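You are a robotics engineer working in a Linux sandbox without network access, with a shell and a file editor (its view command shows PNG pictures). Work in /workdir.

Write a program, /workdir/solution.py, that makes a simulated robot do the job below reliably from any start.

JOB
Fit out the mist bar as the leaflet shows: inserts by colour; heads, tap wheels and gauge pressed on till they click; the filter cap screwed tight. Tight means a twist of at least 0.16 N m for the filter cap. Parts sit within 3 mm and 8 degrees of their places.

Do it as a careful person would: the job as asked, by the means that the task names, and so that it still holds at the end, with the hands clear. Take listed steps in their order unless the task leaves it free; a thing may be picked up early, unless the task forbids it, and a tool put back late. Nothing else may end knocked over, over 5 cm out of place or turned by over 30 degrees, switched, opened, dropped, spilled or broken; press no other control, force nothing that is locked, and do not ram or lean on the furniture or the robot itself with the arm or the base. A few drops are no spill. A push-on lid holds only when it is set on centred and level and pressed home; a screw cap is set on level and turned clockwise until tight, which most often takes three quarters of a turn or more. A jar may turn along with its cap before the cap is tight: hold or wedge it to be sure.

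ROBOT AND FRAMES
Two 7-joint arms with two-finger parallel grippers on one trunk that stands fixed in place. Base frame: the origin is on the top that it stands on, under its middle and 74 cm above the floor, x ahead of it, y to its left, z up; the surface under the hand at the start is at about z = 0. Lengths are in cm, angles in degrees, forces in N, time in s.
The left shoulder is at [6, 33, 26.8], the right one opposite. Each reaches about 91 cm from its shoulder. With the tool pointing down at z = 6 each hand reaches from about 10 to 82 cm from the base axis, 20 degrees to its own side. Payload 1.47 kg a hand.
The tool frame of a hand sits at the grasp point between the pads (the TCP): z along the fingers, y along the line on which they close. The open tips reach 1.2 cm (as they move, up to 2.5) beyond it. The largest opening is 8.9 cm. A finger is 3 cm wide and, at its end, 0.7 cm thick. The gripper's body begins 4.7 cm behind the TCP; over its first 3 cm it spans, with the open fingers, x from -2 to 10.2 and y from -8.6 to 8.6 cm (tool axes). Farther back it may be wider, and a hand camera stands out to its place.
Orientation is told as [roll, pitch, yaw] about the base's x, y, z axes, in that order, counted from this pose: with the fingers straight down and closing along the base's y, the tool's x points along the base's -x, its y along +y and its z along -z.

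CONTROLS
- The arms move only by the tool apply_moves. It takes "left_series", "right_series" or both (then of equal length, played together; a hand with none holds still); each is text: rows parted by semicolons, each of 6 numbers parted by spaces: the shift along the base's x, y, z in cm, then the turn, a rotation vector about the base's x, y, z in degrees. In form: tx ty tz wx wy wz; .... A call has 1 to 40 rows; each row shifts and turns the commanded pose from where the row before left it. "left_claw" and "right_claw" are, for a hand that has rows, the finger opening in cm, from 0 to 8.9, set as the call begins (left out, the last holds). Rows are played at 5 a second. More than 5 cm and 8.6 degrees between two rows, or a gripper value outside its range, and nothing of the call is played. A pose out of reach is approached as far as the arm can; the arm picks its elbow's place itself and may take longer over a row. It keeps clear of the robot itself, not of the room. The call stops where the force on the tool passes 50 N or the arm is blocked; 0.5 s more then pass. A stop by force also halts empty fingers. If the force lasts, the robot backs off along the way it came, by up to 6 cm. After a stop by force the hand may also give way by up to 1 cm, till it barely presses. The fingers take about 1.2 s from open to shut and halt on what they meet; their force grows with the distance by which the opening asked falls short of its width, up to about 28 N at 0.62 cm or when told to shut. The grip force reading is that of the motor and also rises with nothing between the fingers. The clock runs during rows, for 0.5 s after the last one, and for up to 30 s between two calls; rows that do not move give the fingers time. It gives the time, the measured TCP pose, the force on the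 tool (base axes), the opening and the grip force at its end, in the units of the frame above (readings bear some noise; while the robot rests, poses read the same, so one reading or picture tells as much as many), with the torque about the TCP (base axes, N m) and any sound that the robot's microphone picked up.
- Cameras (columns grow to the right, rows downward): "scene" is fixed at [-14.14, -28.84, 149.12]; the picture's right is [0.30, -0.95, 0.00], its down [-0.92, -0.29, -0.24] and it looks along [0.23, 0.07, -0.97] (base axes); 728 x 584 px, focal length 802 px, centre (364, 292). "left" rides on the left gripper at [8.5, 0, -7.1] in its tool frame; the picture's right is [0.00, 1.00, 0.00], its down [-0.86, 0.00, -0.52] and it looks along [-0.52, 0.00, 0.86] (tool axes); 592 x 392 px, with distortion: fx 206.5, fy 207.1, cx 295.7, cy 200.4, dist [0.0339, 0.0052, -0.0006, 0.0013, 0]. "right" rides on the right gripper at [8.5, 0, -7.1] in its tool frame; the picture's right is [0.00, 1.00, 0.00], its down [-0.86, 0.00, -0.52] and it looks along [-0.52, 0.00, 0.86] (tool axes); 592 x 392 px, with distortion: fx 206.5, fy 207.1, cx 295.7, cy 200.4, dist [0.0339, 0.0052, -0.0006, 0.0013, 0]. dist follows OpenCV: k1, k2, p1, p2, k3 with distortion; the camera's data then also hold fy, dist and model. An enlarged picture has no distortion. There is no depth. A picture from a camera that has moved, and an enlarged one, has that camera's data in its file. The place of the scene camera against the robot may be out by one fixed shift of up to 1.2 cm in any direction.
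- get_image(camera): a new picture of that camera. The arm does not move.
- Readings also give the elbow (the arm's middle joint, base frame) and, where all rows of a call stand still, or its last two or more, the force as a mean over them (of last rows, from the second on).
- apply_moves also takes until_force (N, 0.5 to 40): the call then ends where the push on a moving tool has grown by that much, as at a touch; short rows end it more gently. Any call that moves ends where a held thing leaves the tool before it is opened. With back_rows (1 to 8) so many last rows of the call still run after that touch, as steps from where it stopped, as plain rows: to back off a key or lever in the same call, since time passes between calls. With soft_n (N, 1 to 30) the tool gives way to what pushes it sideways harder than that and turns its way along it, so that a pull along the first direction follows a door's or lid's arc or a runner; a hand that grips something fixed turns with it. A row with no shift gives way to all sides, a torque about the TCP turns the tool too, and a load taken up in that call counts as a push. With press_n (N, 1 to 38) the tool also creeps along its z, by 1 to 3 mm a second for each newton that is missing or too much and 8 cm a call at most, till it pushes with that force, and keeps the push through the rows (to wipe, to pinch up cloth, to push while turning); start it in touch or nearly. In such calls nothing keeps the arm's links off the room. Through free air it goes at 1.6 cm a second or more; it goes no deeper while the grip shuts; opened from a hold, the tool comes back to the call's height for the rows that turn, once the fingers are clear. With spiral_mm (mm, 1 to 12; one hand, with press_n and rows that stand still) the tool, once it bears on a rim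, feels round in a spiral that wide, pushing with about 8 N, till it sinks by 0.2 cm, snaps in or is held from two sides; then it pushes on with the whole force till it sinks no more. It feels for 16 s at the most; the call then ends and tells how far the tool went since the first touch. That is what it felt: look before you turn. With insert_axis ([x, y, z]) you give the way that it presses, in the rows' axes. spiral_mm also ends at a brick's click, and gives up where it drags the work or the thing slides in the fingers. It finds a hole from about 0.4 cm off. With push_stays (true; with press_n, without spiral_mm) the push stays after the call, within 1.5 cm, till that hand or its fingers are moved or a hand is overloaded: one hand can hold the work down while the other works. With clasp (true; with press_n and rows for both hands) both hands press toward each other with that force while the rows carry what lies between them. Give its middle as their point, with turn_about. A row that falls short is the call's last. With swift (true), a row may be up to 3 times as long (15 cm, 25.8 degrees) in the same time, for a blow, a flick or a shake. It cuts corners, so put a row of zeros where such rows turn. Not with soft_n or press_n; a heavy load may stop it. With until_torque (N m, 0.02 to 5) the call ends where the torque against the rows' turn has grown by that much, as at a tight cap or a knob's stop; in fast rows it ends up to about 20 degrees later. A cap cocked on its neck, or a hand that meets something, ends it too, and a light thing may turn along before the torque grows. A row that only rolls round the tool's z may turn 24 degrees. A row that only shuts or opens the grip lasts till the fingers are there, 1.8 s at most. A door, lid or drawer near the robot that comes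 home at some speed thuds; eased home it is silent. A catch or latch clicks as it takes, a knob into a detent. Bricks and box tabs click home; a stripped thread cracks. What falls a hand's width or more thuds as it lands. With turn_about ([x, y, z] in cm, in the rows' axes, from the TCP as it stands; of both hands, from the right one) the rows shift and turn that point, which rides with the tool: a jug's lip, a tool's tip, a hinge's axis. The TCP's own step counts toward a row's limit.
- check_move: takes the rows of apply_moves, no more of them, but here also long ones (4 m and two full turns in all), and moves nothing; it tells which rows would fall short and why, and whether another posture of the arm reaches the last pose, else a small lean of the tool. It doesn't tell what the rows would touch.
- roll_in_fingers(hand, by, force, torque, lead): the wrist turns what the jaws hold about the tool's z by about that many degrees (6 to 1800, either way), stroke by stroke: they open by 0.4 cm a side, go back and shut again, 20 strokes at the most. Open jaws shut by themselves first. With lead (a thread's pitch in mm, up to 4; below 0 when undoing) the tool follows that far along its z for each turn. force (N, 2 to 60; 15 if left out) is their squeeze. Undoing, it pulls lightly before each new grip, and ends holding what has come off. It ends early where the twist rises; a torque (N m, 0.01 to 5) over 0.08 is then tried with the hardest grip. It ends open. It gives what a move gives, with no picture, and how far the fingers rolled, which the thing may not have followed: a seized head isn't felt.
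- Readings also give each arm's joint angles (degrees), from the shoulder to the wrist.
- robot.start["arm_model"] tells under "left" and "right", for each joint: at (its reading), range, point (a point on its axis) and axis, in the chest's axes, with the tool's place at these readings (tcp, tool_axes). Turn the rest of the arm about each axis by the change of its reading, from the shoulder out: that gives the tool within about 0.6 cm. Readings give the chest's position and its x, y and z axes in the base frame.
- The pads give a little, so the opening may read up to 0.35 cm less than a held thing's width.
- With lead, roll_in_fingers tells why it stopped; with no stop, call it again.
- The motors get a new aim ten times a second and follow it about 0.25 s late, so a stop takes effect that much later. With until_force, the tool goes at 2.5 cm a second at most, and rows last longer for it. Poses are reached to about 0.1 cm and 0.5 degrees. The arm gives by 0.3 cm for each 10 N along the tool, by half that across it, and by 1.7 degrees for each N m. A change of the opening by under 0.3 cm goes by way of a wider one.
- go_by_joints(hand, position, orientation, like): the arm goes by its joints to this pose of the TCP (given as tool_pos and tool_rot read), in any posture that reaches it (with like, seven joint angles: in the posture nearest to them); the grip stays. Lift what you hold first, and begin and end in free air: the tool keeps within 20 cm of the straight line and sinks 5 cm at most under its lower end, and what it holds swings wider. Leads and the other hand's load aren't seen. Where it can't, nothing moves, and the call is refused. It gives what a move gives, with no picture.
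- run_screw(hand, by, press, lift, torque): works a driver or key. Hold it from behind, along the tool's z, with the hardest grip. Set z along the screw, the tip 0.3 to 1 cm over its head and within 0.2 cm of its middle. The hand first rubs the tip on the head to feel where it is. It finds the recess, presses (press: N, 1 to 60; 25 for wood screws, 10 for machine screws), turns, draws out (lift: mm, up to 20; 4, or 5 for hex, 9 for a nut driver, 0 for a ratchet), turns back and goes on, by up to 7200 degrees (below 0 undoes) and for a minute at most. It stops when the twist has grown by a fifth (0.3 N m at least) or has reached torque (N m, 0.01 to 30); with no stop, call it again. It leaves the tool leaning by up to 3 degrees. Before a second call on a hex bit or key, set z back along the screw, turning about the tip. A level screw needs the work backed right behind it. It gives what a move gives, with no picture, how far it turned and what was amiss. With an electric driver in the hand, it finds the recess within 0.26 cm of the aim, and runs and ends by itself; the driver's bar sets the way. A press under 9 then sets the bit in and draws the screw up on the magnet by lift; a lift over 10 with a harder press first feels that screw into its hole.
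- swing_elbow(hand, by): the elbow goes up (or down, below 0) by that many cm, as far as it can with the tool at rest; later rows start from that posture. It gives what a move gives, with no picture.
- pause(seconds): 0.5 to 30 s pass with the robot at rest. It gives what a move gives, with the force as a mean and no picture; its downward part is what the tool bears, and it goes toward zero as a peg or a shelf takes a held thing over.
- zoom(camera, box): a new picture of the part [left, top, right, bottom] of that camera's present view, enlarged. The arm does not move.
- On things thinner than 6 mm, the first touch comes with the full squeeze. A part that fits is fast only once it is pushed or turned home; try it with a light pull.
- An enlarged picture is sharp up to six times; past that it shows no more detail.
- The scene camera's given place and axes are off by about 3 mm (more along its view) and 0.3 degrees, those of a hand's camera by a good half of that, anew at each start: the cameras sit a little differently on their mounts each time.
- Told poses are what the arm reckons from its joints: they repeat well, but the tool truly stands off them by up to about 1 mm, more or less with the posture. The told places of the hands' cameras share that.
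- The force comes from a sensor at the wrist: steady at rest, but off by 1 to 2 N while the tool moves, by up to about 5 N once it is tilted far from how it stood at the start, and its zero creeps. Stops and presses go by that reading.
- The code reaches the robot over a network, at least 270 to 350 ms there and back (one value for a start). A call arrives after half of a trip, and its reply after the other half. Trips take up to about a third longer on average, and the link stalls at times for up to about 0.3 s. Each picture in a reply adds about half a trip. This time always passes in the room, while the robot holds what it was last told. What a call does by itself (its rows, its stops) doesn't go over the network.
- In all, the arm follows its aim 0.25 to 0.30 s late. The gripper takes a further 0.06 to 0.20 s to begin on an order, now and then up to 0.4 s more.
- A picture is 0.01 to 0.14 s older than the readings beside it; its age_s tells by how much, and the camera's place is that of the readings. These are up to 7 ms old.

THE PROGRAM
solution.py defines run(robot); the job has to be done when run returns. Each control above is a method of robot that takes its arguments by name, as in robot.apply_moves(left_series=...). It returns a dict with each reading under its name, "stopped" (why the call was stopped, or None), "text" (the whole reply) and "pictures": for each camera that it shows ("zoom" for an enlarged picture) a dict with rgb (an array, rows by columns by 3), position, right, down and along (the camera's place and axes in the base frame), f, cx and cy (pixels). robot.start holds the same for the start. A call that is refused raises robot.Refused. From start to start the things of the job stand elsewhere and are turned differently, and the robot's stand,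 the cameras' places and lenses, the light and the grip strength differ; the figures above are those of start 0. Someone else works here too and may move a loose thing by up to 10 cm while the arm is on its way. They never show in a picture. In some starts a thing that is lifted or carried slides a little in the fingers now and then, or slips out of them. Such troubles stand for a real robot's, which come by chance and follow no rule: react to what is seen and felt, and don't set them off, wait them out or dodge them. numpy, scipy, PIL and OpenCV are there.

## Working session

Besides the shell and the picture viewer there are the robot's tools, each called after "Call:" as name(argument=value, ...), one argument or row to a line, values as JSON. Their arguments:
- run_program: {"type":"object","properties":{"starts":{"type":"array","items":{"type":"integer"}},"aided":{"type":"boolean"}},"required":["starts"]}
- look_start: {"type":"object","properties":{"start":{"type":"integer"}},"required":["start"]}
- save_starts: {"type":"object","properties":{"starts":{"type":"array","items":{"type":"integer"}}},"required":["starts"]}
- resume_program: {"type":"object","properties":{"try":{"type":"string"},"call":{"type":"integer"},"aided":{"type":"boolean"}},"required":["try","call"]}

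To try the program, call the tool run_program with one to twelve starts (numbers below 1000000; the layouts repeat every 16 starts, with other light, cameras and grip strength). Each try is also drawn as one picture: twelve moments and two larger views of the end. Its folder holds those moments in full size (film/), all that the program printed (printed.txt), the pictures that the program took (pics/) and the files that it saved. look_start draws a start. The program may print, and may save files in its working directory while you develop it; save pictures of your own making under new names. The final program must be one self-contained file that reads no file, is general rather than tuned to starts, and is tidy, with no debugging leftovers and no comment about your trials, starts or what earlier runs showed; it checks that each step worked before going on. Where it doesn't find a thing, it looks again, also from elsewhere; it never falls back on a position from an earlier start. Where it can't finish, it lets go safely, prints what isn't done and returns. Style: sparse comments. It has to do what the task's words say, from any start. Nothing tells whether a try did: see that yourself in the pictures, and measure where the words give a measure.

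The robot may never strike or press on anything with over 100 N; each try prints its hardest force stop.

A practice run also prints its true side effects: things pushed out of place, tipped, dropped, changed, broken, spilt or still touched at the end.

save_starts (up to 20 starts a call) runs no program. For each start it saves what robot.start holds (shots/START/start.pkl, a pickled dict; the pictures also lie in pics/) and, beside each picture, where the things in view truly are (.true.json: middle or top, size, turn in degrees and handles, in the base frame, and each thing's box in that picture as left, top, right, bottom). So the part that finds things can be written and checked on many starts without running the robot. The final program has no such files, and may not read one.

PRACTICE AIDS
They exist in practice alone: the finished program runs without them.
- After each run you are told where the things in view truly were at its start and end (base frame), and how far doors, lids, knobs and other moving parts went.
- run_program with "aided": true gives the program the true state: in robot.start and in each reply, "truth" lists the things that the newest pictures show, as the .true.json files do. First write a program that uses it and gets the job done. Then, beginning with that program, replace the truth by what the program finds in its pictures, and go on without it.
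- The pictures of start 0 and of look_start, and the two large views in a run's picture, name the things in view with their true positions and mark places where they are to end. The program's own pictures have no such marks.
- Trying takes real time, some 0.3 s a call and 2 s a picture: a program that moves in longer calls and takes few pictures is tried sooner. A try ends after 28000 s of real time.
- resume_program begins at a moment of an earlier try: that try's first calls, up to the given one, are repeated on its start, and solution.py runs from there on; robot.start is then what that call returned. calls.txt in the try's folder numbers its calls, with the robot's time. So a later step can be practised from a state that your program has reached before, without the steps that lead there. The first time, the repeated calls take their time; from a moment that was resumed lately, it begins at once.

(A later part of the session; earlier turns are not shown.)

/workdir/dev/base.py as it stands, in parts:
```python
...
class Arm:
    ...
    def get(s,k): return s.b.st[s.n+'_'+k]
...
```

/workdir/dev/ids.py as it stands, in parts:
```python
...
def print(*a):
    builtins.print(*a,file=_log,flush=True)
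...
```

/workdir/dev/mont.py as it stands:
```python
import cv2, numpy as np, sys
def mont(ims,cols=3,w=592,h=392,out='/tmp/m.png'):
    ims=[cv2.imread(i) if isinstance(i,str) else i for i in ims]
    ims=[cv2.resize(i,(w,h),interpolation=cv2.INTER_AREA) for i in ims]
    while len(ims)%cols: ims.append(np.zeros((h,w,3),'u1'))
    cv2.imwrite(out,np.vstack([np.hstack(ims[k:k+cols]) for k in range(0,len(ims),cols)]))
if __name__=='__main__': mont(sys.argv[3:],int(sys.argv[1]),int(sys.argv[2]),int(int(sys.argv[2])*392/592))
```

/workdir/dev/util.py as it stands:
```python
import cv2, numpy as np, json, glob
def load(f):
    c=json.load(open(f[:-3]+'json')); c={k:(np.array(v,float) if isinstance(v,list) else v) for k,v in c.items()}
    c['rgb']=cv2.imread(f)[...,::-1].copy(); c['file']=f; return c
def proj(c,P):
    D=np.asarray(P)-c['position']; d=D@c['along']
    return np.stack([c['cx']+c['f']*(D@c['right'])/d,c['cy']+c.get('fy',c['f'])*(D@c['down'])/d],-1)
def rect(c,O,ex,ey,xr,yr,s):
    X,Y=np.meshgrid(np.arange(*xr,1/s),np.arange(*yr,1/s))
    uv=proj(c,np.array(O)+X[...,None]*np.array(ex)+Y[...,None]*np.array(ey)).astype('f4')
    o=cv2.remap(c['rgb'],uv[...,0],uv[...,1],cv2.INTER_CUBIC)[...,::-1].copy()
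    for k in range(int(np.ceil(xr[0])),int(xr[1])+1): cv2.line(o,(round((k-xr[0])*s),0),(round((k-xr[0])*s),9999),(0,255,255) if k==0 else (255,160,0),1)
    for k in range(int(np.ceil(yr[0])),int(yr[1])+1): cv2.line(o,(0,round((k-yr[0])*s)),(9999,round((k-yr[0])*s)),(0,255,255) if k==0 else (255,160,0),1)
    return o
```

View /tmp/m.png

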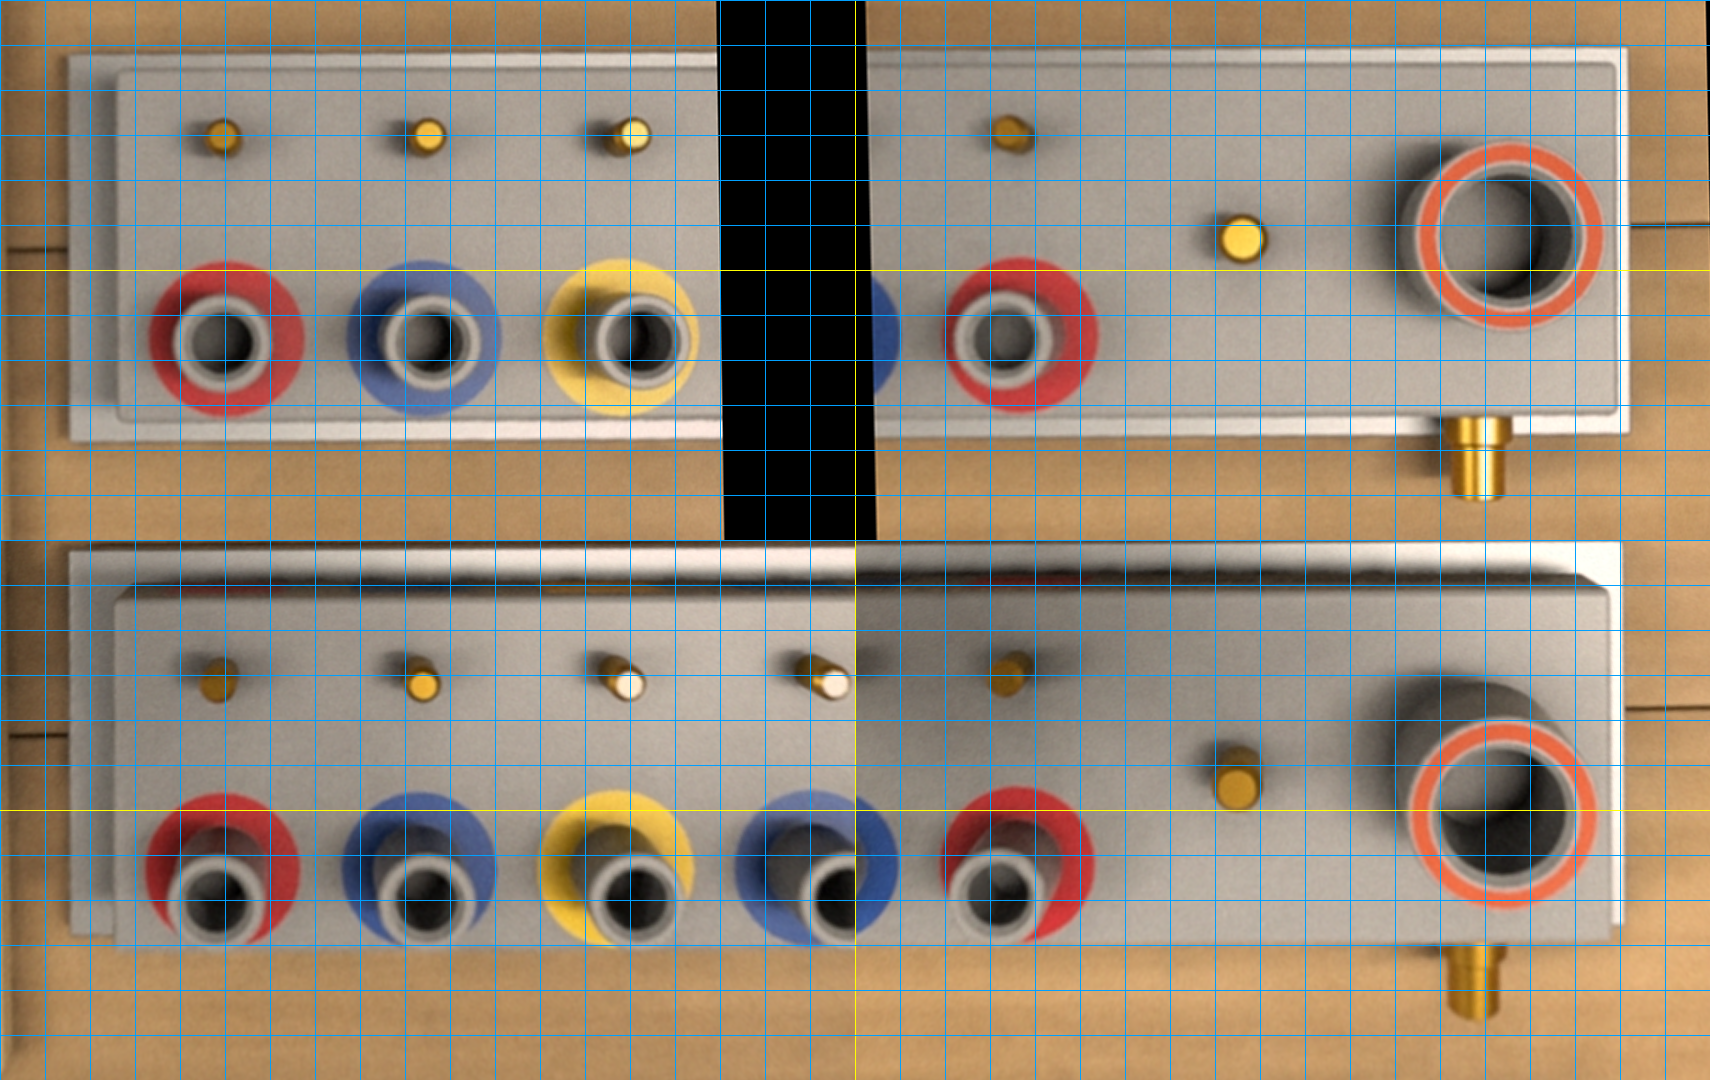

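```bash
cd /workdir/dev; cat > dims.py <<'EOF'
from util import *
from scipy.spatial.transform import Rotation as Rot
from scipy.ndimage import gaussian_filter1d
fs=sorted(glob.glob('../runs/007_start2/pics/*zoom.png'))[:9]
V=[load(f) for f in fs]
for c in V: c['img']=c['rgb'].astype('f4'); c['cx']-=.5; c['cy']-=.5
names=dict(x=44.35,y=3.0,phi=-1.4,pitch=4.4,zt=3.4,rd=1.72,zs=5.0,rs=1.0,rb=.68,sx=-4.5,sz=4.3,sr=.3,gx=-2.25,gy=13.7,gz=4.4,gr=.42,fx=-2.25,fy=19.3,fz=5.6,fo=1.85,fi=1.45,fb=1.27,
 cx=0,cy=0,cz=0,rx=0,ry=0,rz=0)
keys=list(names); x=np.array([names[k] for k in keys],float); x=np.r_[x,np.zeros(3*len(V))]
th=np.linspace(0,2*np.pi,48,endpoint=False); E=np.c_[np.cos(th),np.sin(th),0*th]
def circles(x):
    d=dict(zip(keys,x)); out=[]
    for i in range(-2,3):
        y=i*d['pitch']
        out+=[((0,y,d['zt']),d['rd'],'chroma',1),((0,y,d['zs']),d['rs'],'lum',1),((0,y,d['zs']),d['rb'],'lum',-1),((d['sx'],y,d['sz']),d['sr'],'lum',1)]
    out+=[((d['gx'],d['gy'],d['gz']),d['gr'],'lum',1)]
    f=(d['fx'],d['fy'],d['fz']); out+=[(f,d['fo'],'chroma',1),(f,d['fi'],'chroma',-1),(f,d['fb'],'lum',-1)]
    R=Rot.from_euler('z',d['phi'],degrees=True).as_matrix()
    return np.concatenate([(np.array(c)+r*E)@R.T+[d['x'],d['y'],0] for c,r,_,_ in out]),out
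def cam(c,x,i):
    d=dict(zip(keys,x)); R=np.array([c['right'],c['down'],c['along']])
    C=c['position']+R.T@[d['cx'],d['cy'],d['cz']]+x[len(keys)+3*i:][:3]
    R=Rot.from_rotvec([d['rx'],d['ry'],d['rz']],degrees=True).as_matrix()@R
    return dict(c,position=C,right=R[0],down=R[1],along=R[2])
sig=np.r_[[5]*(len(keys)-6),[.2]*3,[.2]*3,[.03]*(3*len(V))]; x0=x.copy()
for rng in (7,6,5,4,3,3,2,2,2):
    P,cs=circles(x); Js=[];rs=[]
    Ps=[circles(x+np.eye(len(x))[k]*1e-3)[0] for k in range(len(keys))]
    for i,c in enumerate(V):
        uv=proj(cam(c,x,i),P); q=uv.reshape(-1,48,2); t=np.roll(q,-1,1)-np.roll(q,1,1); n=np.stack([t[...,1],-t[...,0]],-1)
        n*=np.sign((n*(q-q.mean(1,keepdims=True))).sum(-1,keepdims=True)); n=(n/np.linalg.norm(n,axis=-1,keepdims=True)).reshape(-1,2)
        s=np.arange(-rng-2,rng+2.1,.25); S=(uv[:,None]+s[None,:,None]*n[:,None]).astype('f4')
        col=cv2.remap(c['img'],S[...,0],S[...,1],cv2.INTER_CUBIC)
        g=-gaussian_filter1d(col,3,axis=1,order=1)*4
        ch=col-col.mean(-1,keepdims=True)*[1.07,1,.93]; gc=-gaussian_filter1d(np.linalg.norm(ch,axis=-1),3,axis=1,order=1)*4
        kind=np.repeat([k[2]=='chroma' for k in cs],48); pol=np.repeat([k[3] for k in cs],48)
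        sc=np.where(kind[:,None],gc,g.mean(-1))*pol[:,None]; sc[:,:8]=0; sc[:,-8:]=0
        j=sc.argmax(1); ok=(sc.max(1)>7)&(uv>10).all(1)&(uv<[580,380]).all(1)&(j>8)&(j<len(s)-9)
        r=s[j]; w=ok*np.clip(1-(r/(rng*1.0))**2,0,1)**2
        J=np.zeros((len(uv),len(x)))
        for k in list(range(len(keys)))+list(range(len(keys)+3*i,len(keys)+3*i+3)):
            xx=x.copy(); xx[k]+=1e-3
            J[:,k]=((proj(cam(c,xx,i),Ps[k] if k<len(keys) else P)-uv)*n).sum(1)/1e-3
        Js.append(J*np.sqrt(w)[:,None]); rs.append(r*np.sqrt(w))
        if rng==2:
            o=cv2.resize(c['rgb'][...,::-1],None,fx=2,fy=2,interpolation=cv2.INTER_CUBIC)
            for p,k in zip(uv,w): cv2.circle(o,tuple((p*2+.5).round().astype(int)),1,(0,255,0) if k>.3 else (0,0,255),-1)
            c['o']=o
    J=np.vstack(Js); r=np.concatenate(rs)
    x=x+np.linalg.solve(J.T@J+np.diag(1/sig**2),J.T@r-(x-x0)/sig**2)
print({k:round(float(v),3) for k,v in zip(keys,x)},x[len(keys):].round(2).reshape(-1,3).T,np.sqrt((r**2).sum()/(r!=0).sum()))
cv2.imwrite('/tmp/m.png',np.hstack([V[1]['o'][:780,200:1100],V[4]['o'][:780,150:1050]]))
EOF
python3 dims.py
```

```text
{'x': 44.204, 'y': 2.892, 'phi': -0.644, 'pitch': 4.408, 'zt': 3.013, 'rd': 1.74, 'zs': 4.466, 'rs': 0.995, 'rb': 0.642, 'sx': -4.403, 'sz': 4.057, 'sr': 0.266, 'gx': -2.099, 'gy': 13.823, 'gz': 4.151, 'gr': 0.401, 'fx': -2.099, 'fy': 19.232, 'fz': 5.586, 'fo': 1.838, 'fi': 1.507, 'fb': 1.241, 'cx': -0.044, 'cy': 0.205, 'cz': 0.13, 'rx': -0.341, 'ry': -0.023, 'rz': 0.085} [[ 0.01 -0.02  0.01  0.02 -0.01  0.    0.03 -0.02 -0.01]
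 [ 0.   -0.01  0.    0.01 -0.01  0.   -0.01  0.01 -0.01]
 [-0.01 -0.02  0.03 -0.   -0.01  0.01 -0.01 -0.02  0.02]] 0.3983360675720683
```

View /tmp/m.png

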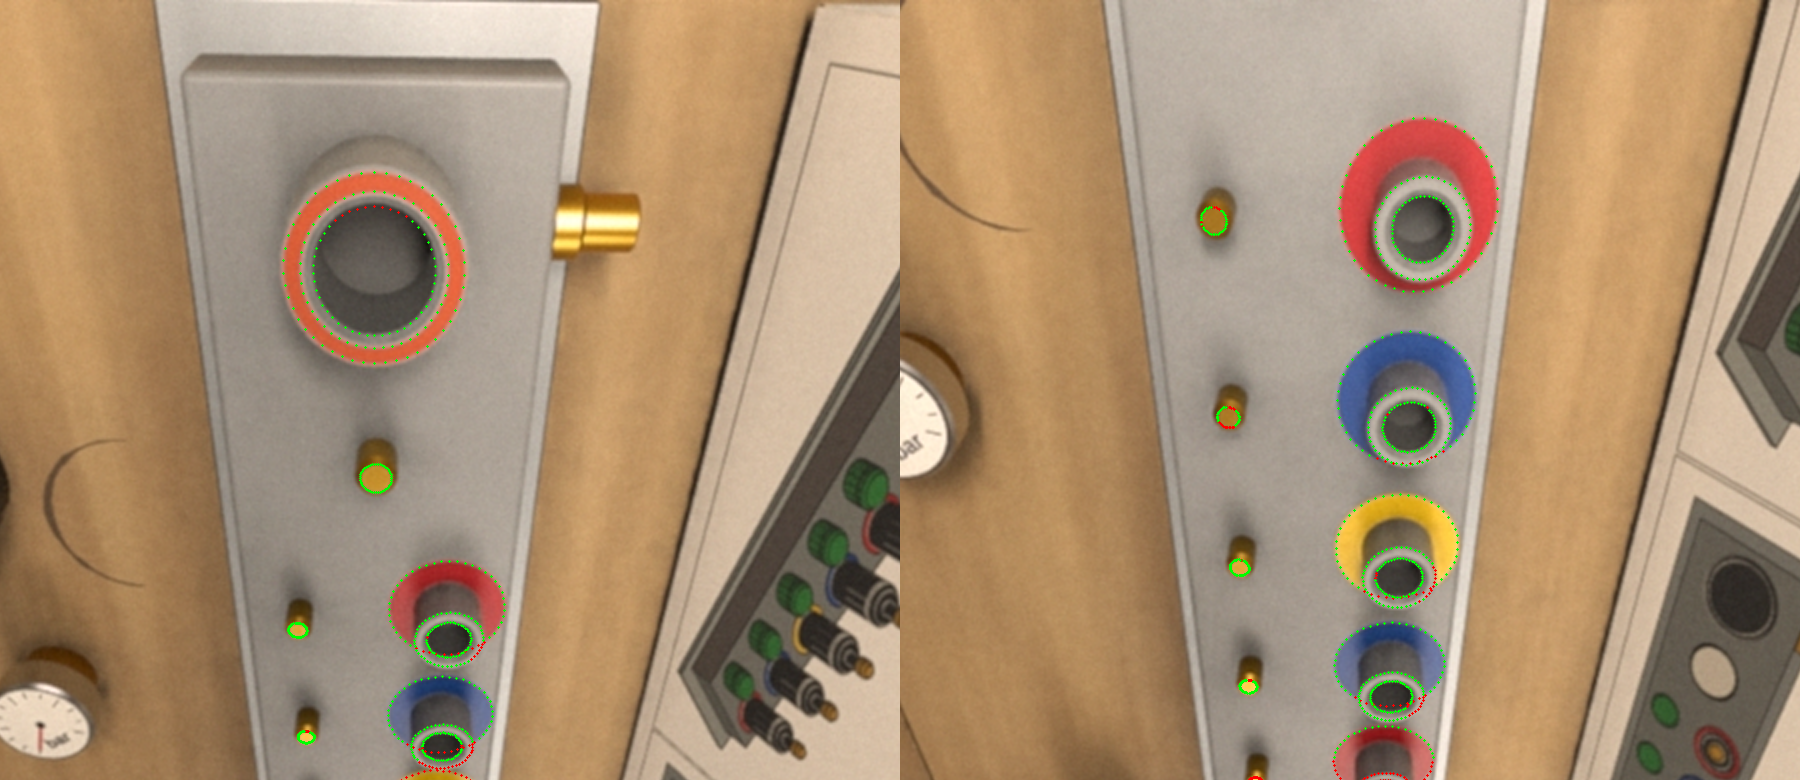

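```bash
cd /workdir/dev; python3 - <<'EOF'
from util import *
def fl(s,i): return load(sorted(glob.glob(f'../runs/007_start{s}/pics/*zoom.png'))[i])
o=[]
o.append(rect(fl(14,2),[54.3,-36.3,1.4],[1,0,0],[0,1,0],(-3.2,3.3),(-2,2),100))
o.append(rect(fl(4,4),[24.5,63.7,1.2],[0,1,0],[1,0,0],(-2,2),(-2,2),100))
o.append(rect(fl(1,2),[23.7,.8,.6],[.2,-.98,0],[.7,.14,.7],(-2,2),(-2,2),100))
o.append(rect(fl(1,1),[23.7,.8,.6],[.2,-.98,0],[.98,.2,0],(-2,2),(-2,2),100))
a=np.hstack(o)
o=[]
for s,i,P in ((2,10,[28.6,14.7,0]),(2,12,[30.7,6.6,0]),(14,4,[27.1,-10.2,0])):
    c=fl(s,i); r=c['right']
    o.append(rect(c,P,r,[0,0,1],(-3,3.17),(-1,6),100)[::-1])
b=np.hstack(o); w=min(a.shape[1],b.shape[1])
cv2.imwrite('/tmp/m.png',np.vstack([a[:,:w],b[:,:w]]))
EOF
```

```text
(no output)
```

View /tmp/m.png

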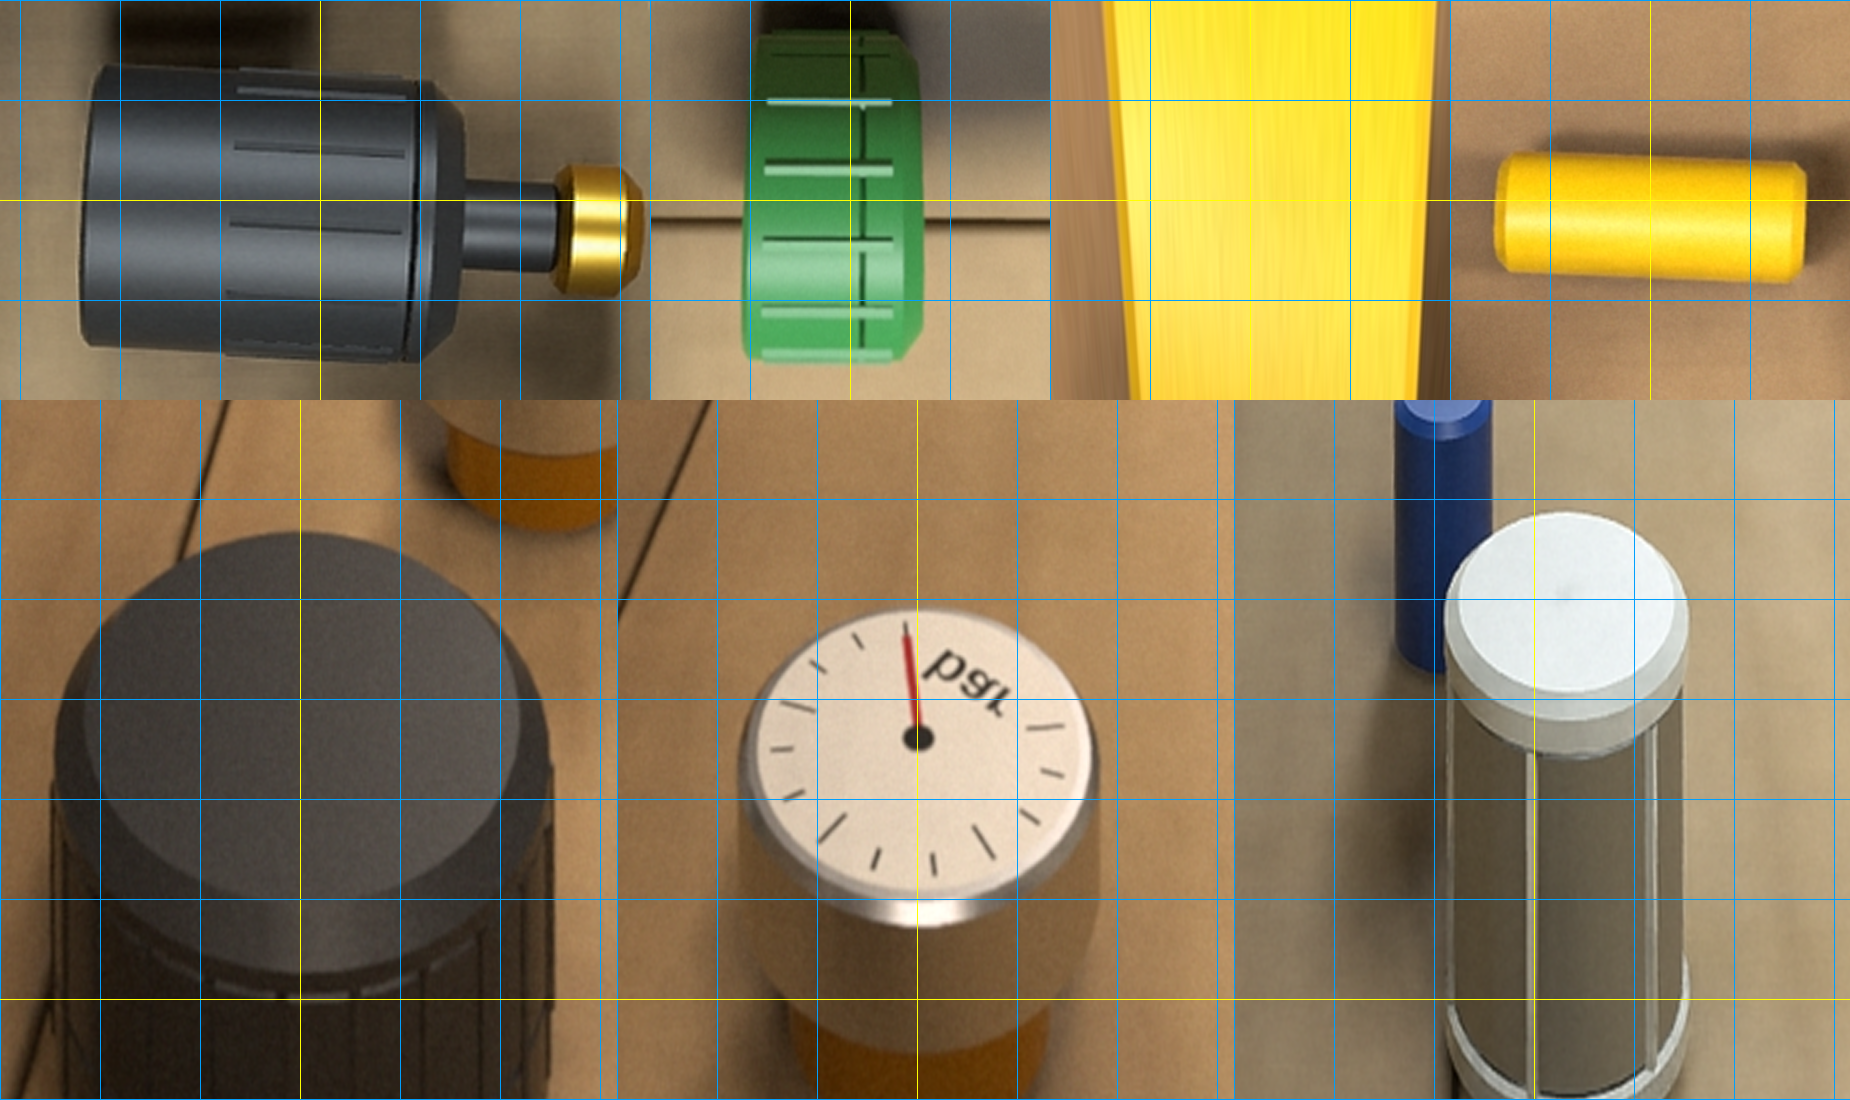

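```bash
cd /workdir/dev; cat > p1_head.py <<'EOF'
"""Fits out the seedling mist bar: tap wheels, inserts, heads, gauge, filter screen, filter cap.

Lengths are in cm, angles in degrees, forces in N.
"""
import itertools
from dataclasses import dataclass, field

import cv2
import numpy as np
from scipy.ndimage import gaussian_filter1d
from scipy.spatial.transform import Rotation

UP = np.array([0.0, 0.0, 1.0])


def unit(v):
    v = np.asarray(v, float)
    return v / (np.linalg.norm(v, axis=-1, keepdims=True) + 1e-12)


def heading(deg):
    return np.array([np.cos(np.radians(deg)), np.sin(np.radians(deg)), 0.0])


def bearing(v):
    return np.degrees(np.arctan2(v[1], v[0]))


def turned(deg):
    return (deg + 180.0) % 360.0 - 180.0


def angle(a, b):
    return np.degrees(np.arccos(np.clip(np.dot(a, b), -1, 1)))


def spin(rotvec):
    return Rotation.from_rotvec(rotvec).as_matrix()


def flat(a, b):
    return float(np.hypot(a[0] - b[0], a[1] - b[1]))

EOF
cat > p2_shapes.py <<'EOF'

# ---------------------------------------------------------------- shapes

class Shape:
    """A solid of revolution: rings (height, radius, tone of the surface up to the next ring)."""

    def __init__(self, rings, creases=()):
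        self.z, self.r = np.array([ring[:2] for ring in rings], float).T
        self.tones = [ring[2] for ring in rings[:-1]]
        self.creases = dict(creases)
        self.height, self.radius = self.z.max(), self.r.max()

    def radius_at(self, z):
        return np.interp(z, self.z + 1e-6 * np.arange(len(self.z)), self.r, left=0, right=0)


def plug(tone, r, h, low, high):
    return Shape([(0, 0, tone), (0, r - low, tone), (low, r, tone), (h - high, r, tone),
                  (h, r - high, tone), (h, 0, None)])


SHAPES = {
    "wheel": plug("green", 1.21, 1.72, 0.06, 0.2),
    "red": plug("red", 0.6, 3.0, 0.13, 0.13),
    "blue": plug("blue", 0.6, 3.0, 0.13, 0.13),
    "yellow": plug("yellow", 0.6, 3.0, 0.13, 0.13),
    "head": Shape([(0, 0, "black"), (0, 1.35, "black"), (0.05, 1.4, "black"), (3.3, 1.41, "black"),
                   (3.6, 1.1, "black"), (3.6, 0.45, "black"), (4.6, 0.45, "yellow"),
                   (4.6, 0.5, "yellow"), (4.75, 0.65, "yellow"), (5.25, 0.65, "yellow"),
                   (5.4, 0.5, "yellow"), (5.4, 0, None)]),
    "gauge": Shape([(0, 0, "yellow"), (0, 1.3, "yellow"), (1.4, 1.3, None), (1.4, 1.8, None),
                    (2.55, 1.8, None), (2.7, 1.63, "white"), (2.7, 0, None)], {5: "white"}),
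    "screen": Shape([(0, 0, "white"), (0, 1.1, "white"), (0.1, 1.2, "white"), (0.3, 1.2, None),
                     (3.9, 1.2, "white"), (4.08, 1.2, "white"), (4.2, 1.08, "white"), (4.2, 0, None)],
                    {4: "white"}),
    "cap": plug("black", 2.47, 3.2, 0.06, 0.3),
}
INSERTS = ("red", "blue", "yellow")
KIT = {"wheel": 5, "red": 2, "blue": 2, "yellow": 1, "head": 5, "gauge": 1, "screen": 1, "cap": 1}


@dataclass(eq=False)
class Solid:
    shape: Shape
    centre: np.ndarray
    axis: np.ndarray = field(default_factory=UP.copy)

    def at(self, height):
        return self.centre + self.axis * (height - self.shape.height / 2)

    def frame(self, toward):
        u = toward - self.axis * (toward @ self.axis)
        if np.linalg.norm(u) < 1e-6:
            u = np.cross(self.axis, [0.6, 0.8, 0.1])
        return np.array([unit(u), np.cross(self.axis, unit(u)), self.axis])

    def cloud(self, count=20):
        t = np.linspace(0, 2 * np.pi, count, endpoint=False)
        z, r = self.shape.z[1:-1, None], self.shape.r[1:-1, None]
        local = np.stack([r * np.cos(t), r * np.sin(t), z + 0 * t], -1).reshape(-1, 3)
        return self.at(0) + local @ self.frame(UP)

    def distance(self, points):
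        d = points - self.centre
        along = d @ self.axis
        side = np.linalg.norm(d - along[..., None] * self.axis, axis=-1) - self.shape.radius
        end = np.abs(along) - self.shape.height / 2
        return np.hypot(np.maximum(side, 0), np.maximum(end, 0)) + np.minimum(np.maximum(side, end), 0)

    def edges(self, eye):
        """Visible outline and creases as (points, tangents, outward directions, tones)."""
        s, foot = self.shape, self.at(0)
        frame = self.frame(eye - foot)
        local_eye = frame @ (eye - foot)
        normal = unit(np.c_[np.diff(s.z), -np.diff(s.r)])
        step = np.clip(s.radius / 9, 0.08, 0.2)
        out = []

        def facing(k, cos):
            return normal[k, 0] * (local_eye[0] * cos - s.r[k]) + normal[k, 1] * (local_eye[2] - s.z[k])

        def add(z, r, t, tangent, outward, tone):
            if tone and len(t):
                e = np.c_[np.cos(t), np.sin(t), 0 * t]
                along = np.cross(UP, e) if tangent is None else e * tangent[0] + UP * tangent[1]
                out.append((e * np.reshape(r, (-1, 1)) + UP * np.reshape(z, (-1, 1)), along,
                            e * outward[0] + UP * outward[1], np.full(len(t), TONES.index(tone))))

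        for i in range(1, len(s.z) - 1):
            t = np.linspace(0, 2 * np.pi, int(2 * np.pi * s.r[i] / step), endpoint=False)
            below, above = facing(i - 1, np.cos(t)) > 0, facing(i, np.cos(t)) > 0
            if normal[i - 1, 0] * normal[i, 1] - normal[i - 1, 1] * normal[i, 0] > 1e-6:
                for seen, k in ((below & ~above, i - 1), (above & ~below, i)):
                    add(s.z[i], s.r[i], t[seen], None, normal[i - 1] + normal[i], s.tones[k])
            if i in s.creases:
                add(s.z[i], s.r[i], t[below & above], None, (normal[i, 1], -normal[i, 0]), s.creases[i])
            if normal[i, 0] > 1e-6 and abs(facing(i, 0)) < normal[i, 0] * local_eye[0]:
                side = np.arccos(-facing(i, 0) / (normal[i, 0] * local_eye[0]))
                slant = np.sqrt(1 - (unit(local_eye)[2]) ** 2)
                n = int((s.z[i + 1] - s.z[i]) * slant / step + 0.5)
                f = np.tile((np.arange(n) + 0.5) / max(n, 1), 2)
                add(s.z[i] + f * (s.z[i + 1] - s.z[i]), s.r[i] + f * (s.r[i + 1] - s.r[i]),
                    np.repeat([side, -side], n), (-normal[i, 1], normal[i, 0]), normal[i], s.tones[i])
        points, tangents, outward, tones = (np.concatenate(part) for part in zip(*out))
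        sight = points[:, None] + unit(local_eye - points)[:, None] * np.arange(0.15, 6, 0.2)[:, None]
        keep = (np.hypot(sight[..., 0], sight[..., 1]) > s.radius_at(sight[..., 2]) - 0.02).all(1)
        return foot + points[keep] @ frame, tangents[keep] @ frame, outward[keep] @ frame, tones[keep]


def circle(centre, r, tone, sign=1):
    t = np.linspace(0, 2 * np.pi, int(20 + 16 * r), endpoint=False)
    e = np.c_[np.cos(t), np.sin(t), 0 * t]
    return centre + r * e, np.cross(UP, e), sign * e, np.full(len(t), TONES.index(tone))

EOF
cat > p3_view.py <<'EOF'

# ---------------------------------------------------------------- pictures and model fitting

TONES = ("green", "red", "blue", "yellow", "black", "white")
TONE_MIX = np.array([[-1, 1, 0], [1, -1, 0], [-1, 0, 1], [0.5, 0.5, -1], [-0.5, -0.4, -0.1], [-0.3, 0, 1.3]])


class View:
    """A picture and its camera; `fix` is the correction of the camera's mount (shift, turn)."""

    def __init__(self, picture, fix=None):
        rgb = np.asarray(picture["rgb"])
        self.f = np.array([picture["f"], picture.get("fy", picture["f"])], float)
        self.c = np.array([picture["cx"], picture["cy"]], float) - 0.5
        if picture.get("dist") is not None:
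            lens = np.array([[self.f[0], 0, self.c[0]], [0, self.f[1], self.c[1]], [0, 0, 1]])
            rgb = cv2.undistort(rgb, lens, np.array(picture["dist"], float))
        self.rgb = rgb.astype(np.float32)
        self.size = np.array(rgb.shape[1::-1])
        self.told_eye = np.array(picture["position"], float)
        self.told_axes = np.array([picture["right"], picture["down"], picture["along"]], float)
        self.fix = np.zeros(6) if fix is None else fix
        self.hand = []

    @property
    def eye(self):
        return self.told_eye + self.fix[:3] @ self.told_axes

    @property
    def axes(self):
        return self.told_axes + np.cross(self.fix[3:] @ self.told_axes, self.told_axes)

    def project(self, points):
        q = (points - self.eye) @ self.axes.T
        return self.c + self.f * q[..., :2] / np.maximum(q[..., 2:], 0.5)

    def ray(self, uv):
        q = (np.asarray(uv, float) - self.c) / self.f
        return unit(np.concatenate([q, np.ones_like(q[..., :1])], -1) @ self.axes)

    def ground(self, uv, z):
        d = self.ray(uv)
        return self.eye + d * (z - self.eye[2]) / np.minimum(d[..., 2:], -0.02)

    def scale(self, point):
        return self.f[0] / max((point - self.eye) @ self.axes[2], 0.5)

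    def inside(self, uv, margin=0):
        return ((uv >= margin) & (uv <= self.size - 1 - margin)).all(-1)

    def cover(self, clouds, grow=0):
        mask = np.zeros(self.rgb.shape[:2], np.uint8)
        for cloud in clouds:
            uv = np.clip(self.project(cloud), -3000, 3000).round().astype(np.int32)
            cv2.fillConvexPoly(mask, cv2.convexHull(uv), 1)
        return cv2.dilate(mask, np.ones((2 * grow + 1,) * 2, np.uint8)) > 0

    def visible(self, edges, hidden):
        uv = self.project(edges[0])
        keep = self.inside(uv, 4)
        col, row = uv[keep].round().astype(int).T
        keep[keep] = ~hidden[row, col]
        return tuple(part[keep] for part in edges)

    def measure(self, edges, reach):
        """Offsets (px) from the model's edges to the picture's, their weights, and px per cm of shift."""
        points, tangents, outward, tones = edges
        uv = self.project(points)
        tangent = unit(self.project(points + 0.01 * tangents) - uv)
        normal = tangent[:, ::-1] * [1, -1]
        normal *= np.where(((self.project(points + 0.01 * outward) - uv) * normal).sum(1) < 0, -1, 1)[:, None]
        s = np.arange(-np.ceil(reach) - 3, np.ceil(reach) + 3.1, 0.5)
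        colour = 0
        for aside in (-1.2, 0, 1.2):
            at = ((uv + aside * tangent)[:, None] + s[:, None] * normal[:, None]).astype(np.float32)
            colour = colour + cv2.remap(self.rgb, at, None, cv2.INTER_LINEAR, borderMode=cv2.BORDER_REPLICATE) / 3
        tone = np.einsum("nmk,nk->nm", np.log(colour + 12), TONE_MIX[tones])
        fall = -gaussian_filter1d(tone, 2.0, axis=1, order=1) * 2
        peak = (np.minimum(fall, 0.1 + 0.3 * fall) * (np.abs(s) <= reach) * (1 - 0.5 * (s / reach) ** 2)).argmax(1)
        rows = np.arange(len(uv))
        strength = fall[rows, peak]
        slope = np.linalg.norm(gaussian_filter1d(colour, 1.6, axis=1, order=1), axis=-1)
        near = np.abs(np.arange(len(s)) - peak[:, None]) <= 3
        top = np.clip((slope * near).argmax(1), 1, len(s) - 2)
        a, b, c = (slope[rows, top + k] for k in (-1, 0, 1))
        offset = s[top] + 0.5 * np.clip((c - a) / (2 * np.maximum(2 * b - a - c, 1e-6)), -0.5, 0.5)
        weight = np.clip((strength - 0.015) / 0.025, 0, 1) * (b >= np.maximum(a, c))
        gain = np.stack([((self.project(points + 0.01 * e) - uv) * normal).sum(1) for e in np.eye(3)], 1) / 0.01
        return offset, weight, gain


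def robust(offset, weight, reach):
    return weight * np.clip(1 - (offset / (0.6 * reach + 0.8)) ** 2, 0, 1) ** 2


def fit_solid(solid, views, spread, reach, axes=np.eye(3), occluders=()):
    """Moves a copy of the solid onto the pictures' edges.

    `spread` is the prior on shift (cm) and turn (degrees) along `axes`; `reach` is the first search
    distance (cm). Returns the solid and the share of its outline that was found.
    """
    s = Solid(solid.shape, solid.centre.copy(), solid.axis.copy())
    basis = np.kron(np.eye(2), axes)
    prior = basis @ np.diag(1 / np.r_[spread[:3], np.radians(spread[3:])] ** 2) @ basis.T
    hidden = [v.cover(list(occluders), 2) for v in views]
    moved, share = np.zeros(6), 0.0
    for shrink in (1, 1, 0.7, 0.5, 0.35, 0.25, 0.15, 0.1, 0, 0):
        normal, pull, found, total = prior.copy(), -prior @ moved, 0.0, 0
        for view, mask in zip(views, hidden):
            edges = view.visible(s.edges(view.eye), mask)
            if len(edges[0]) < 8:
                continue
            px = float(np.clip(reach * shrink * view.scale(s.centre), 2.0, 45.0))
            offset, weight, gain = view.measure(edges, px)
            w = robust(offset, weight, px) / (len(offset) * (0.15 + 0.02 * px) ** 2)
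            jac = np.c_[gain, np.cross(edges[0] - s.centre, gain)]
            normal += jac.T @ (jac * w[:, None])
            pull += jac.T @ (offset * w)
            found += (weight * (np.abs(offset) < 1.2)).sum()
            total += len(offset)
        step = np.linalg.solve(normal, pull)
        moved += step
        s.centre, s.axis = s.centre + step[:3], spin(step[3:]) @ s.axis
        share = found / max(total, 1)
    return s, share

EOF
cat > t_dims.py <<'EOF'
exec(open('p1_head.py').read()+open('p2_shapes.py').read()+open('p3_view.py').read())
from util import load,glob
from mont import mont
def fl(s,i): return View(load(sorted(glob.glob(f'../runs/007_start{s}/pics/*zoom.png'))[i]),FIX if s==2 else None)
FIX=np.r_[-.044,.205,.13,np.radians([.341,.023,-.085])]
def draw(v,s,z=2):
    e=v.visible(s.edges(v.eye),v.cover([])); off,w,g=v.measure(e,2.5); uv=v.project(e[0])
    o=cv2.resize(v.rgb[...,::-1].astype('u1'),None,fx=z,fy=z,interpolation=cv2.INTER_CUBIC)
    for p,k,d in zip(uv,w,off): cv2.circle(o,tuple(((p+.5)*z-.5).round().astype(int)),2,(0,0,255) if k<.3 else (0,255,0) if abs(d)<.6 else (255,255,0) if d>0 else (255,0,255),-1)
    c=(v.project(s.centre)*z).astype(int); h=int(s.shape.height*.5*v.scale(s.centre)*z*.6+s.shape.radius*v.scale(s.centre)*z*1.05)
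    return cv2.getRectSubPix(o,(2*h,2*h),(float(c[0]),float(c[1])))
if __name__=='__main__':
  ims=[]
  for k,s,idx,P,a in (('cap',2,(9,10),[28.6,14.7,1.6],UP),('gauge',2,(11,12),[30.7,6.6,1.35],UP),('head',2,(13,14),[21.6,2.2,2.7],UP),('wheel',2,(15,16),[22.4,26.6,.86],UP),('screen',14,(3,4),[27.1,-10.2,2.1],UP),('head',14,(0,1,2),[54.3,-36.3,1.4],heading(3)),('wheel',4,(0,1,3),[24.5,63.7,1.2],heading(90)),('yellow',1,(1,2),[23.7,.8,.6],heading(104))):
    V=[fl(s,i) for i in idx]
    for v in V:
        r,q=fit_solid(Solid(SHAPES[k],np.array(P),a),[v],[.5]*3+[3]*3,.5); print(k,r.centre.round(2),r.axis.round(3),round(q,2)); 
        ims.append(draw(v,r))
    r,q=fit_solid(Solid(SHAPES[k],np.array(P),a),V,[.5]*3+[3]*3,.5); print('  all',r.centre.round(2),r.axis.round(3),round(q,2))
  mont(ims,6,330,330)
EOF
python3 t_dims.py
```

```text
cap [28.53 14.67  1.34] [-0.006 -0.01   1.   ] 0.9
cap [28.56 14.56  1.44] [0.001 0.01  1.   ] 0.88
  all [28.55 14.6   1.45] [-0.022  0.057  0.998] 0.74
gauge [30.58  6.52  2.22] [ 0.001 -0.     1.   ] 1.0
gauge [30.67  6.45  1.26] [0.014 0.035 0.999] 0.69
  all [30.68  6.52  1.33] [0.009 0.037 0.999] 0.56
head [21.58  2.12  2.46] [-0.001  0.001  1.   ] 0.94
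head [21.64  2.04  2.58] [-0.002  0.009  1.   ] 0.91
  all [21.62  2.1   2.65] [-0.017  0.005  1.   ] 0.67
wheel [22.37 26.49  0.64] [-0.    -0.008  1.   ] 1.0
wheel [22.4  26.38  0.66] [0.001 0.003 1.   ] 0.9
  all [22.39 26.46  0.73] [-0.037  0.028  0.999] 0.91
screen [ 27.44 -10.02   2.37] [-0.006 -0.003  1.   ] 0.98
screen [27.43 -9.77  2.31] [-0.003  0.053  0.999] 0.88
  all [ 27.43 -10.01   2.1 ] [-0.001  0.003  1.   ] 0.77
head [ 54.45 -36.54   1.45] [ 0.998  0.055 -0.009] 0.27
head [ 54.4  -35.99   1.4 ] [ 0.999  0.052 -0.003] 0.74
head [ 54.35 -36.14   1.41] [0.999 0.049 0.019] 0.49
  all [ 54.43 -35.99   1.37] [0.998 0.057 0.005] 0.4
wheel [24.46 63.83  1.13] [0.007 1.    0.002] 0.83
wheel [24.48 63.82  1.38] [0.008 1.    0.015] 0.71
wheel [24.82 63.71  1.15] [0.004 1.    0.   ] 0.83
  all [24.46 63.84  1.14] [0.008 1.    0.009] 0.57
yellow [23.88  0.79  0.93] [-0.239  0.971  0.006] 1.0
yellow [24.12  0.64  0.78] [-0.245  0.969 -0.002] 0.75
  all [23.88  0.79  0.57] [-0.239  0.971  0.007] 0.57
```

View /tmp/m.png

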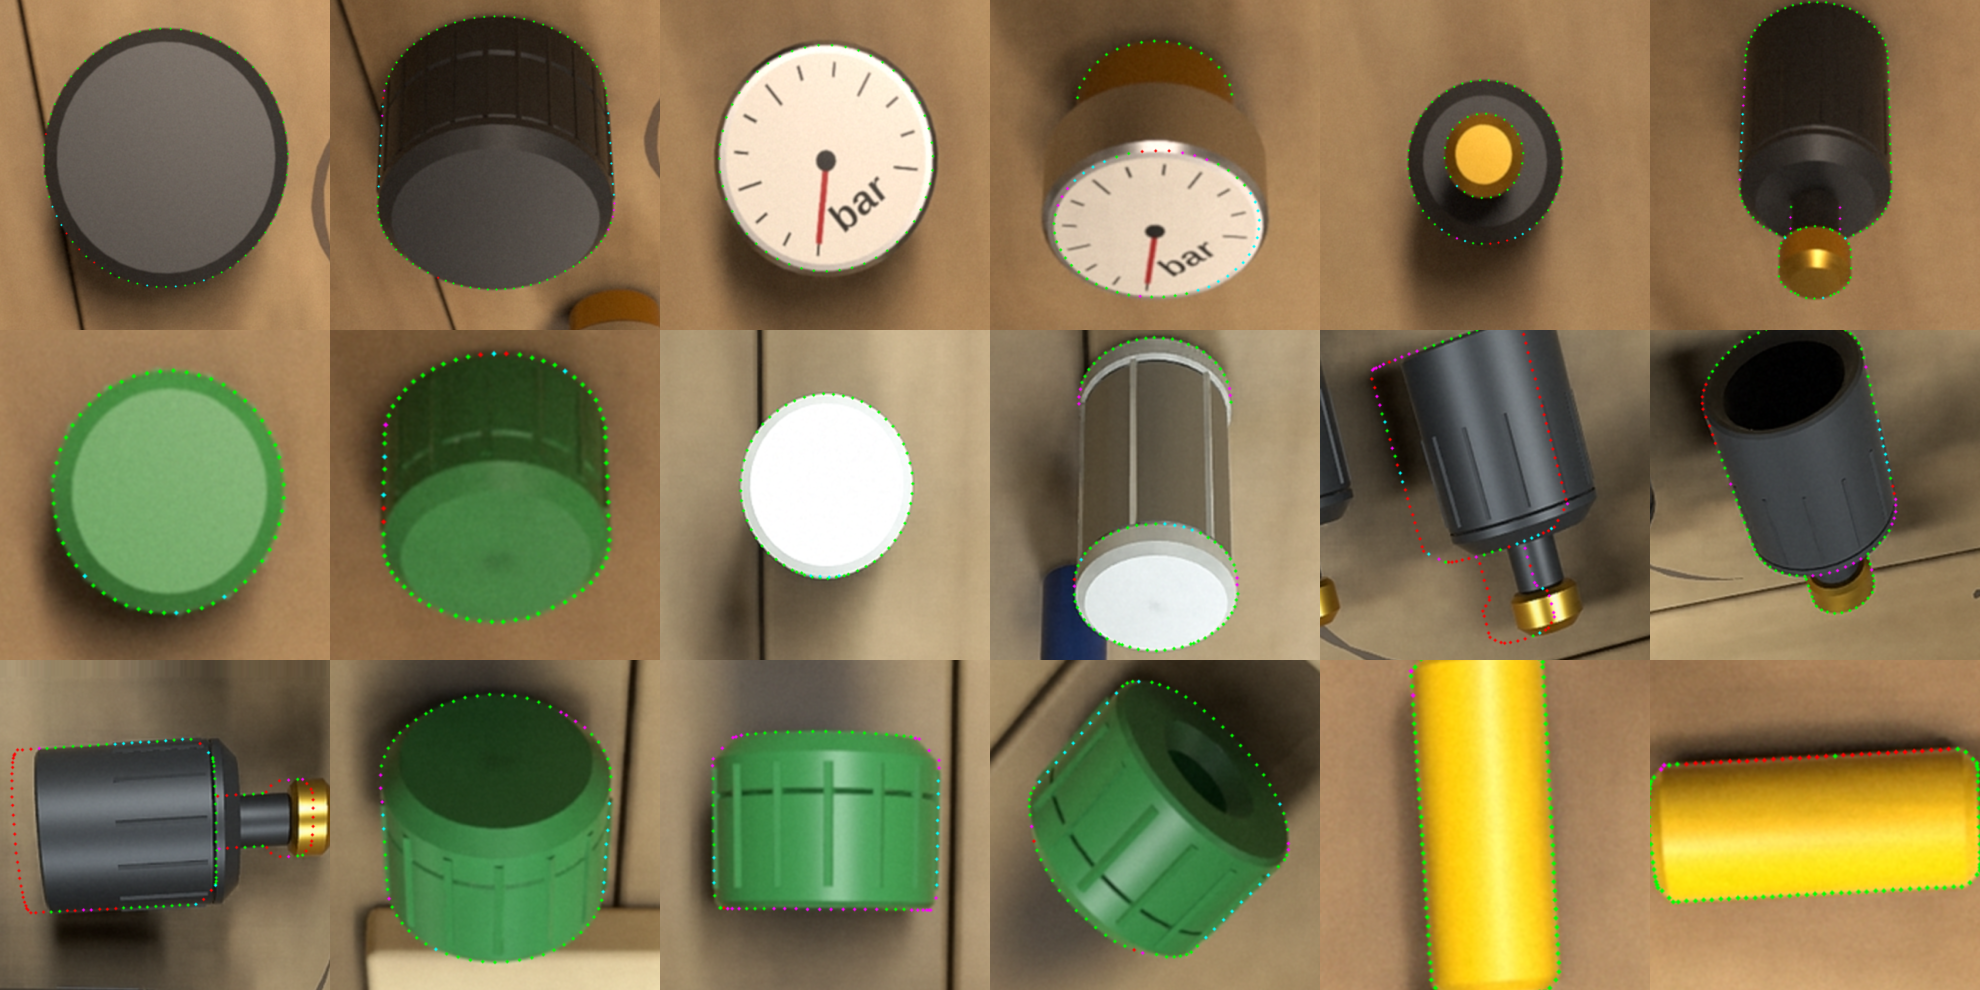

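```bash
cd /workdir; ls dev runs; wc -l dev/*.py
```

```text
dev:
base.py
dims.py
e1.py
e2.py
e3.py
e4.py
ids.py
mont.py
p1_head.py
p2_shapes.py
p3_view.py
t_dims.py
util.py

runs:
002_start1
003_start1
004_start1
005_start1
005_start10
006_start0
006_start1
006_start12
006_start14
006_start4
006_start6
006_start7
006_start8
007_start1
007_start14
007_start2
007_start4
   72 dev/base.py
   52 dev/dims.py
   19 dev/e1.py
   32 dev/e2.py
    9 dev/e3.py
   18 dev/e4.py
   14 dev/ids.py
    7 dev/mont.py
   43 dev/p1_head.py
  114 dev/p2_shapes.py
  126 dev/p3_view.py
   20 dev/t_dims.py
   14 dev/util.py
  540 total
```

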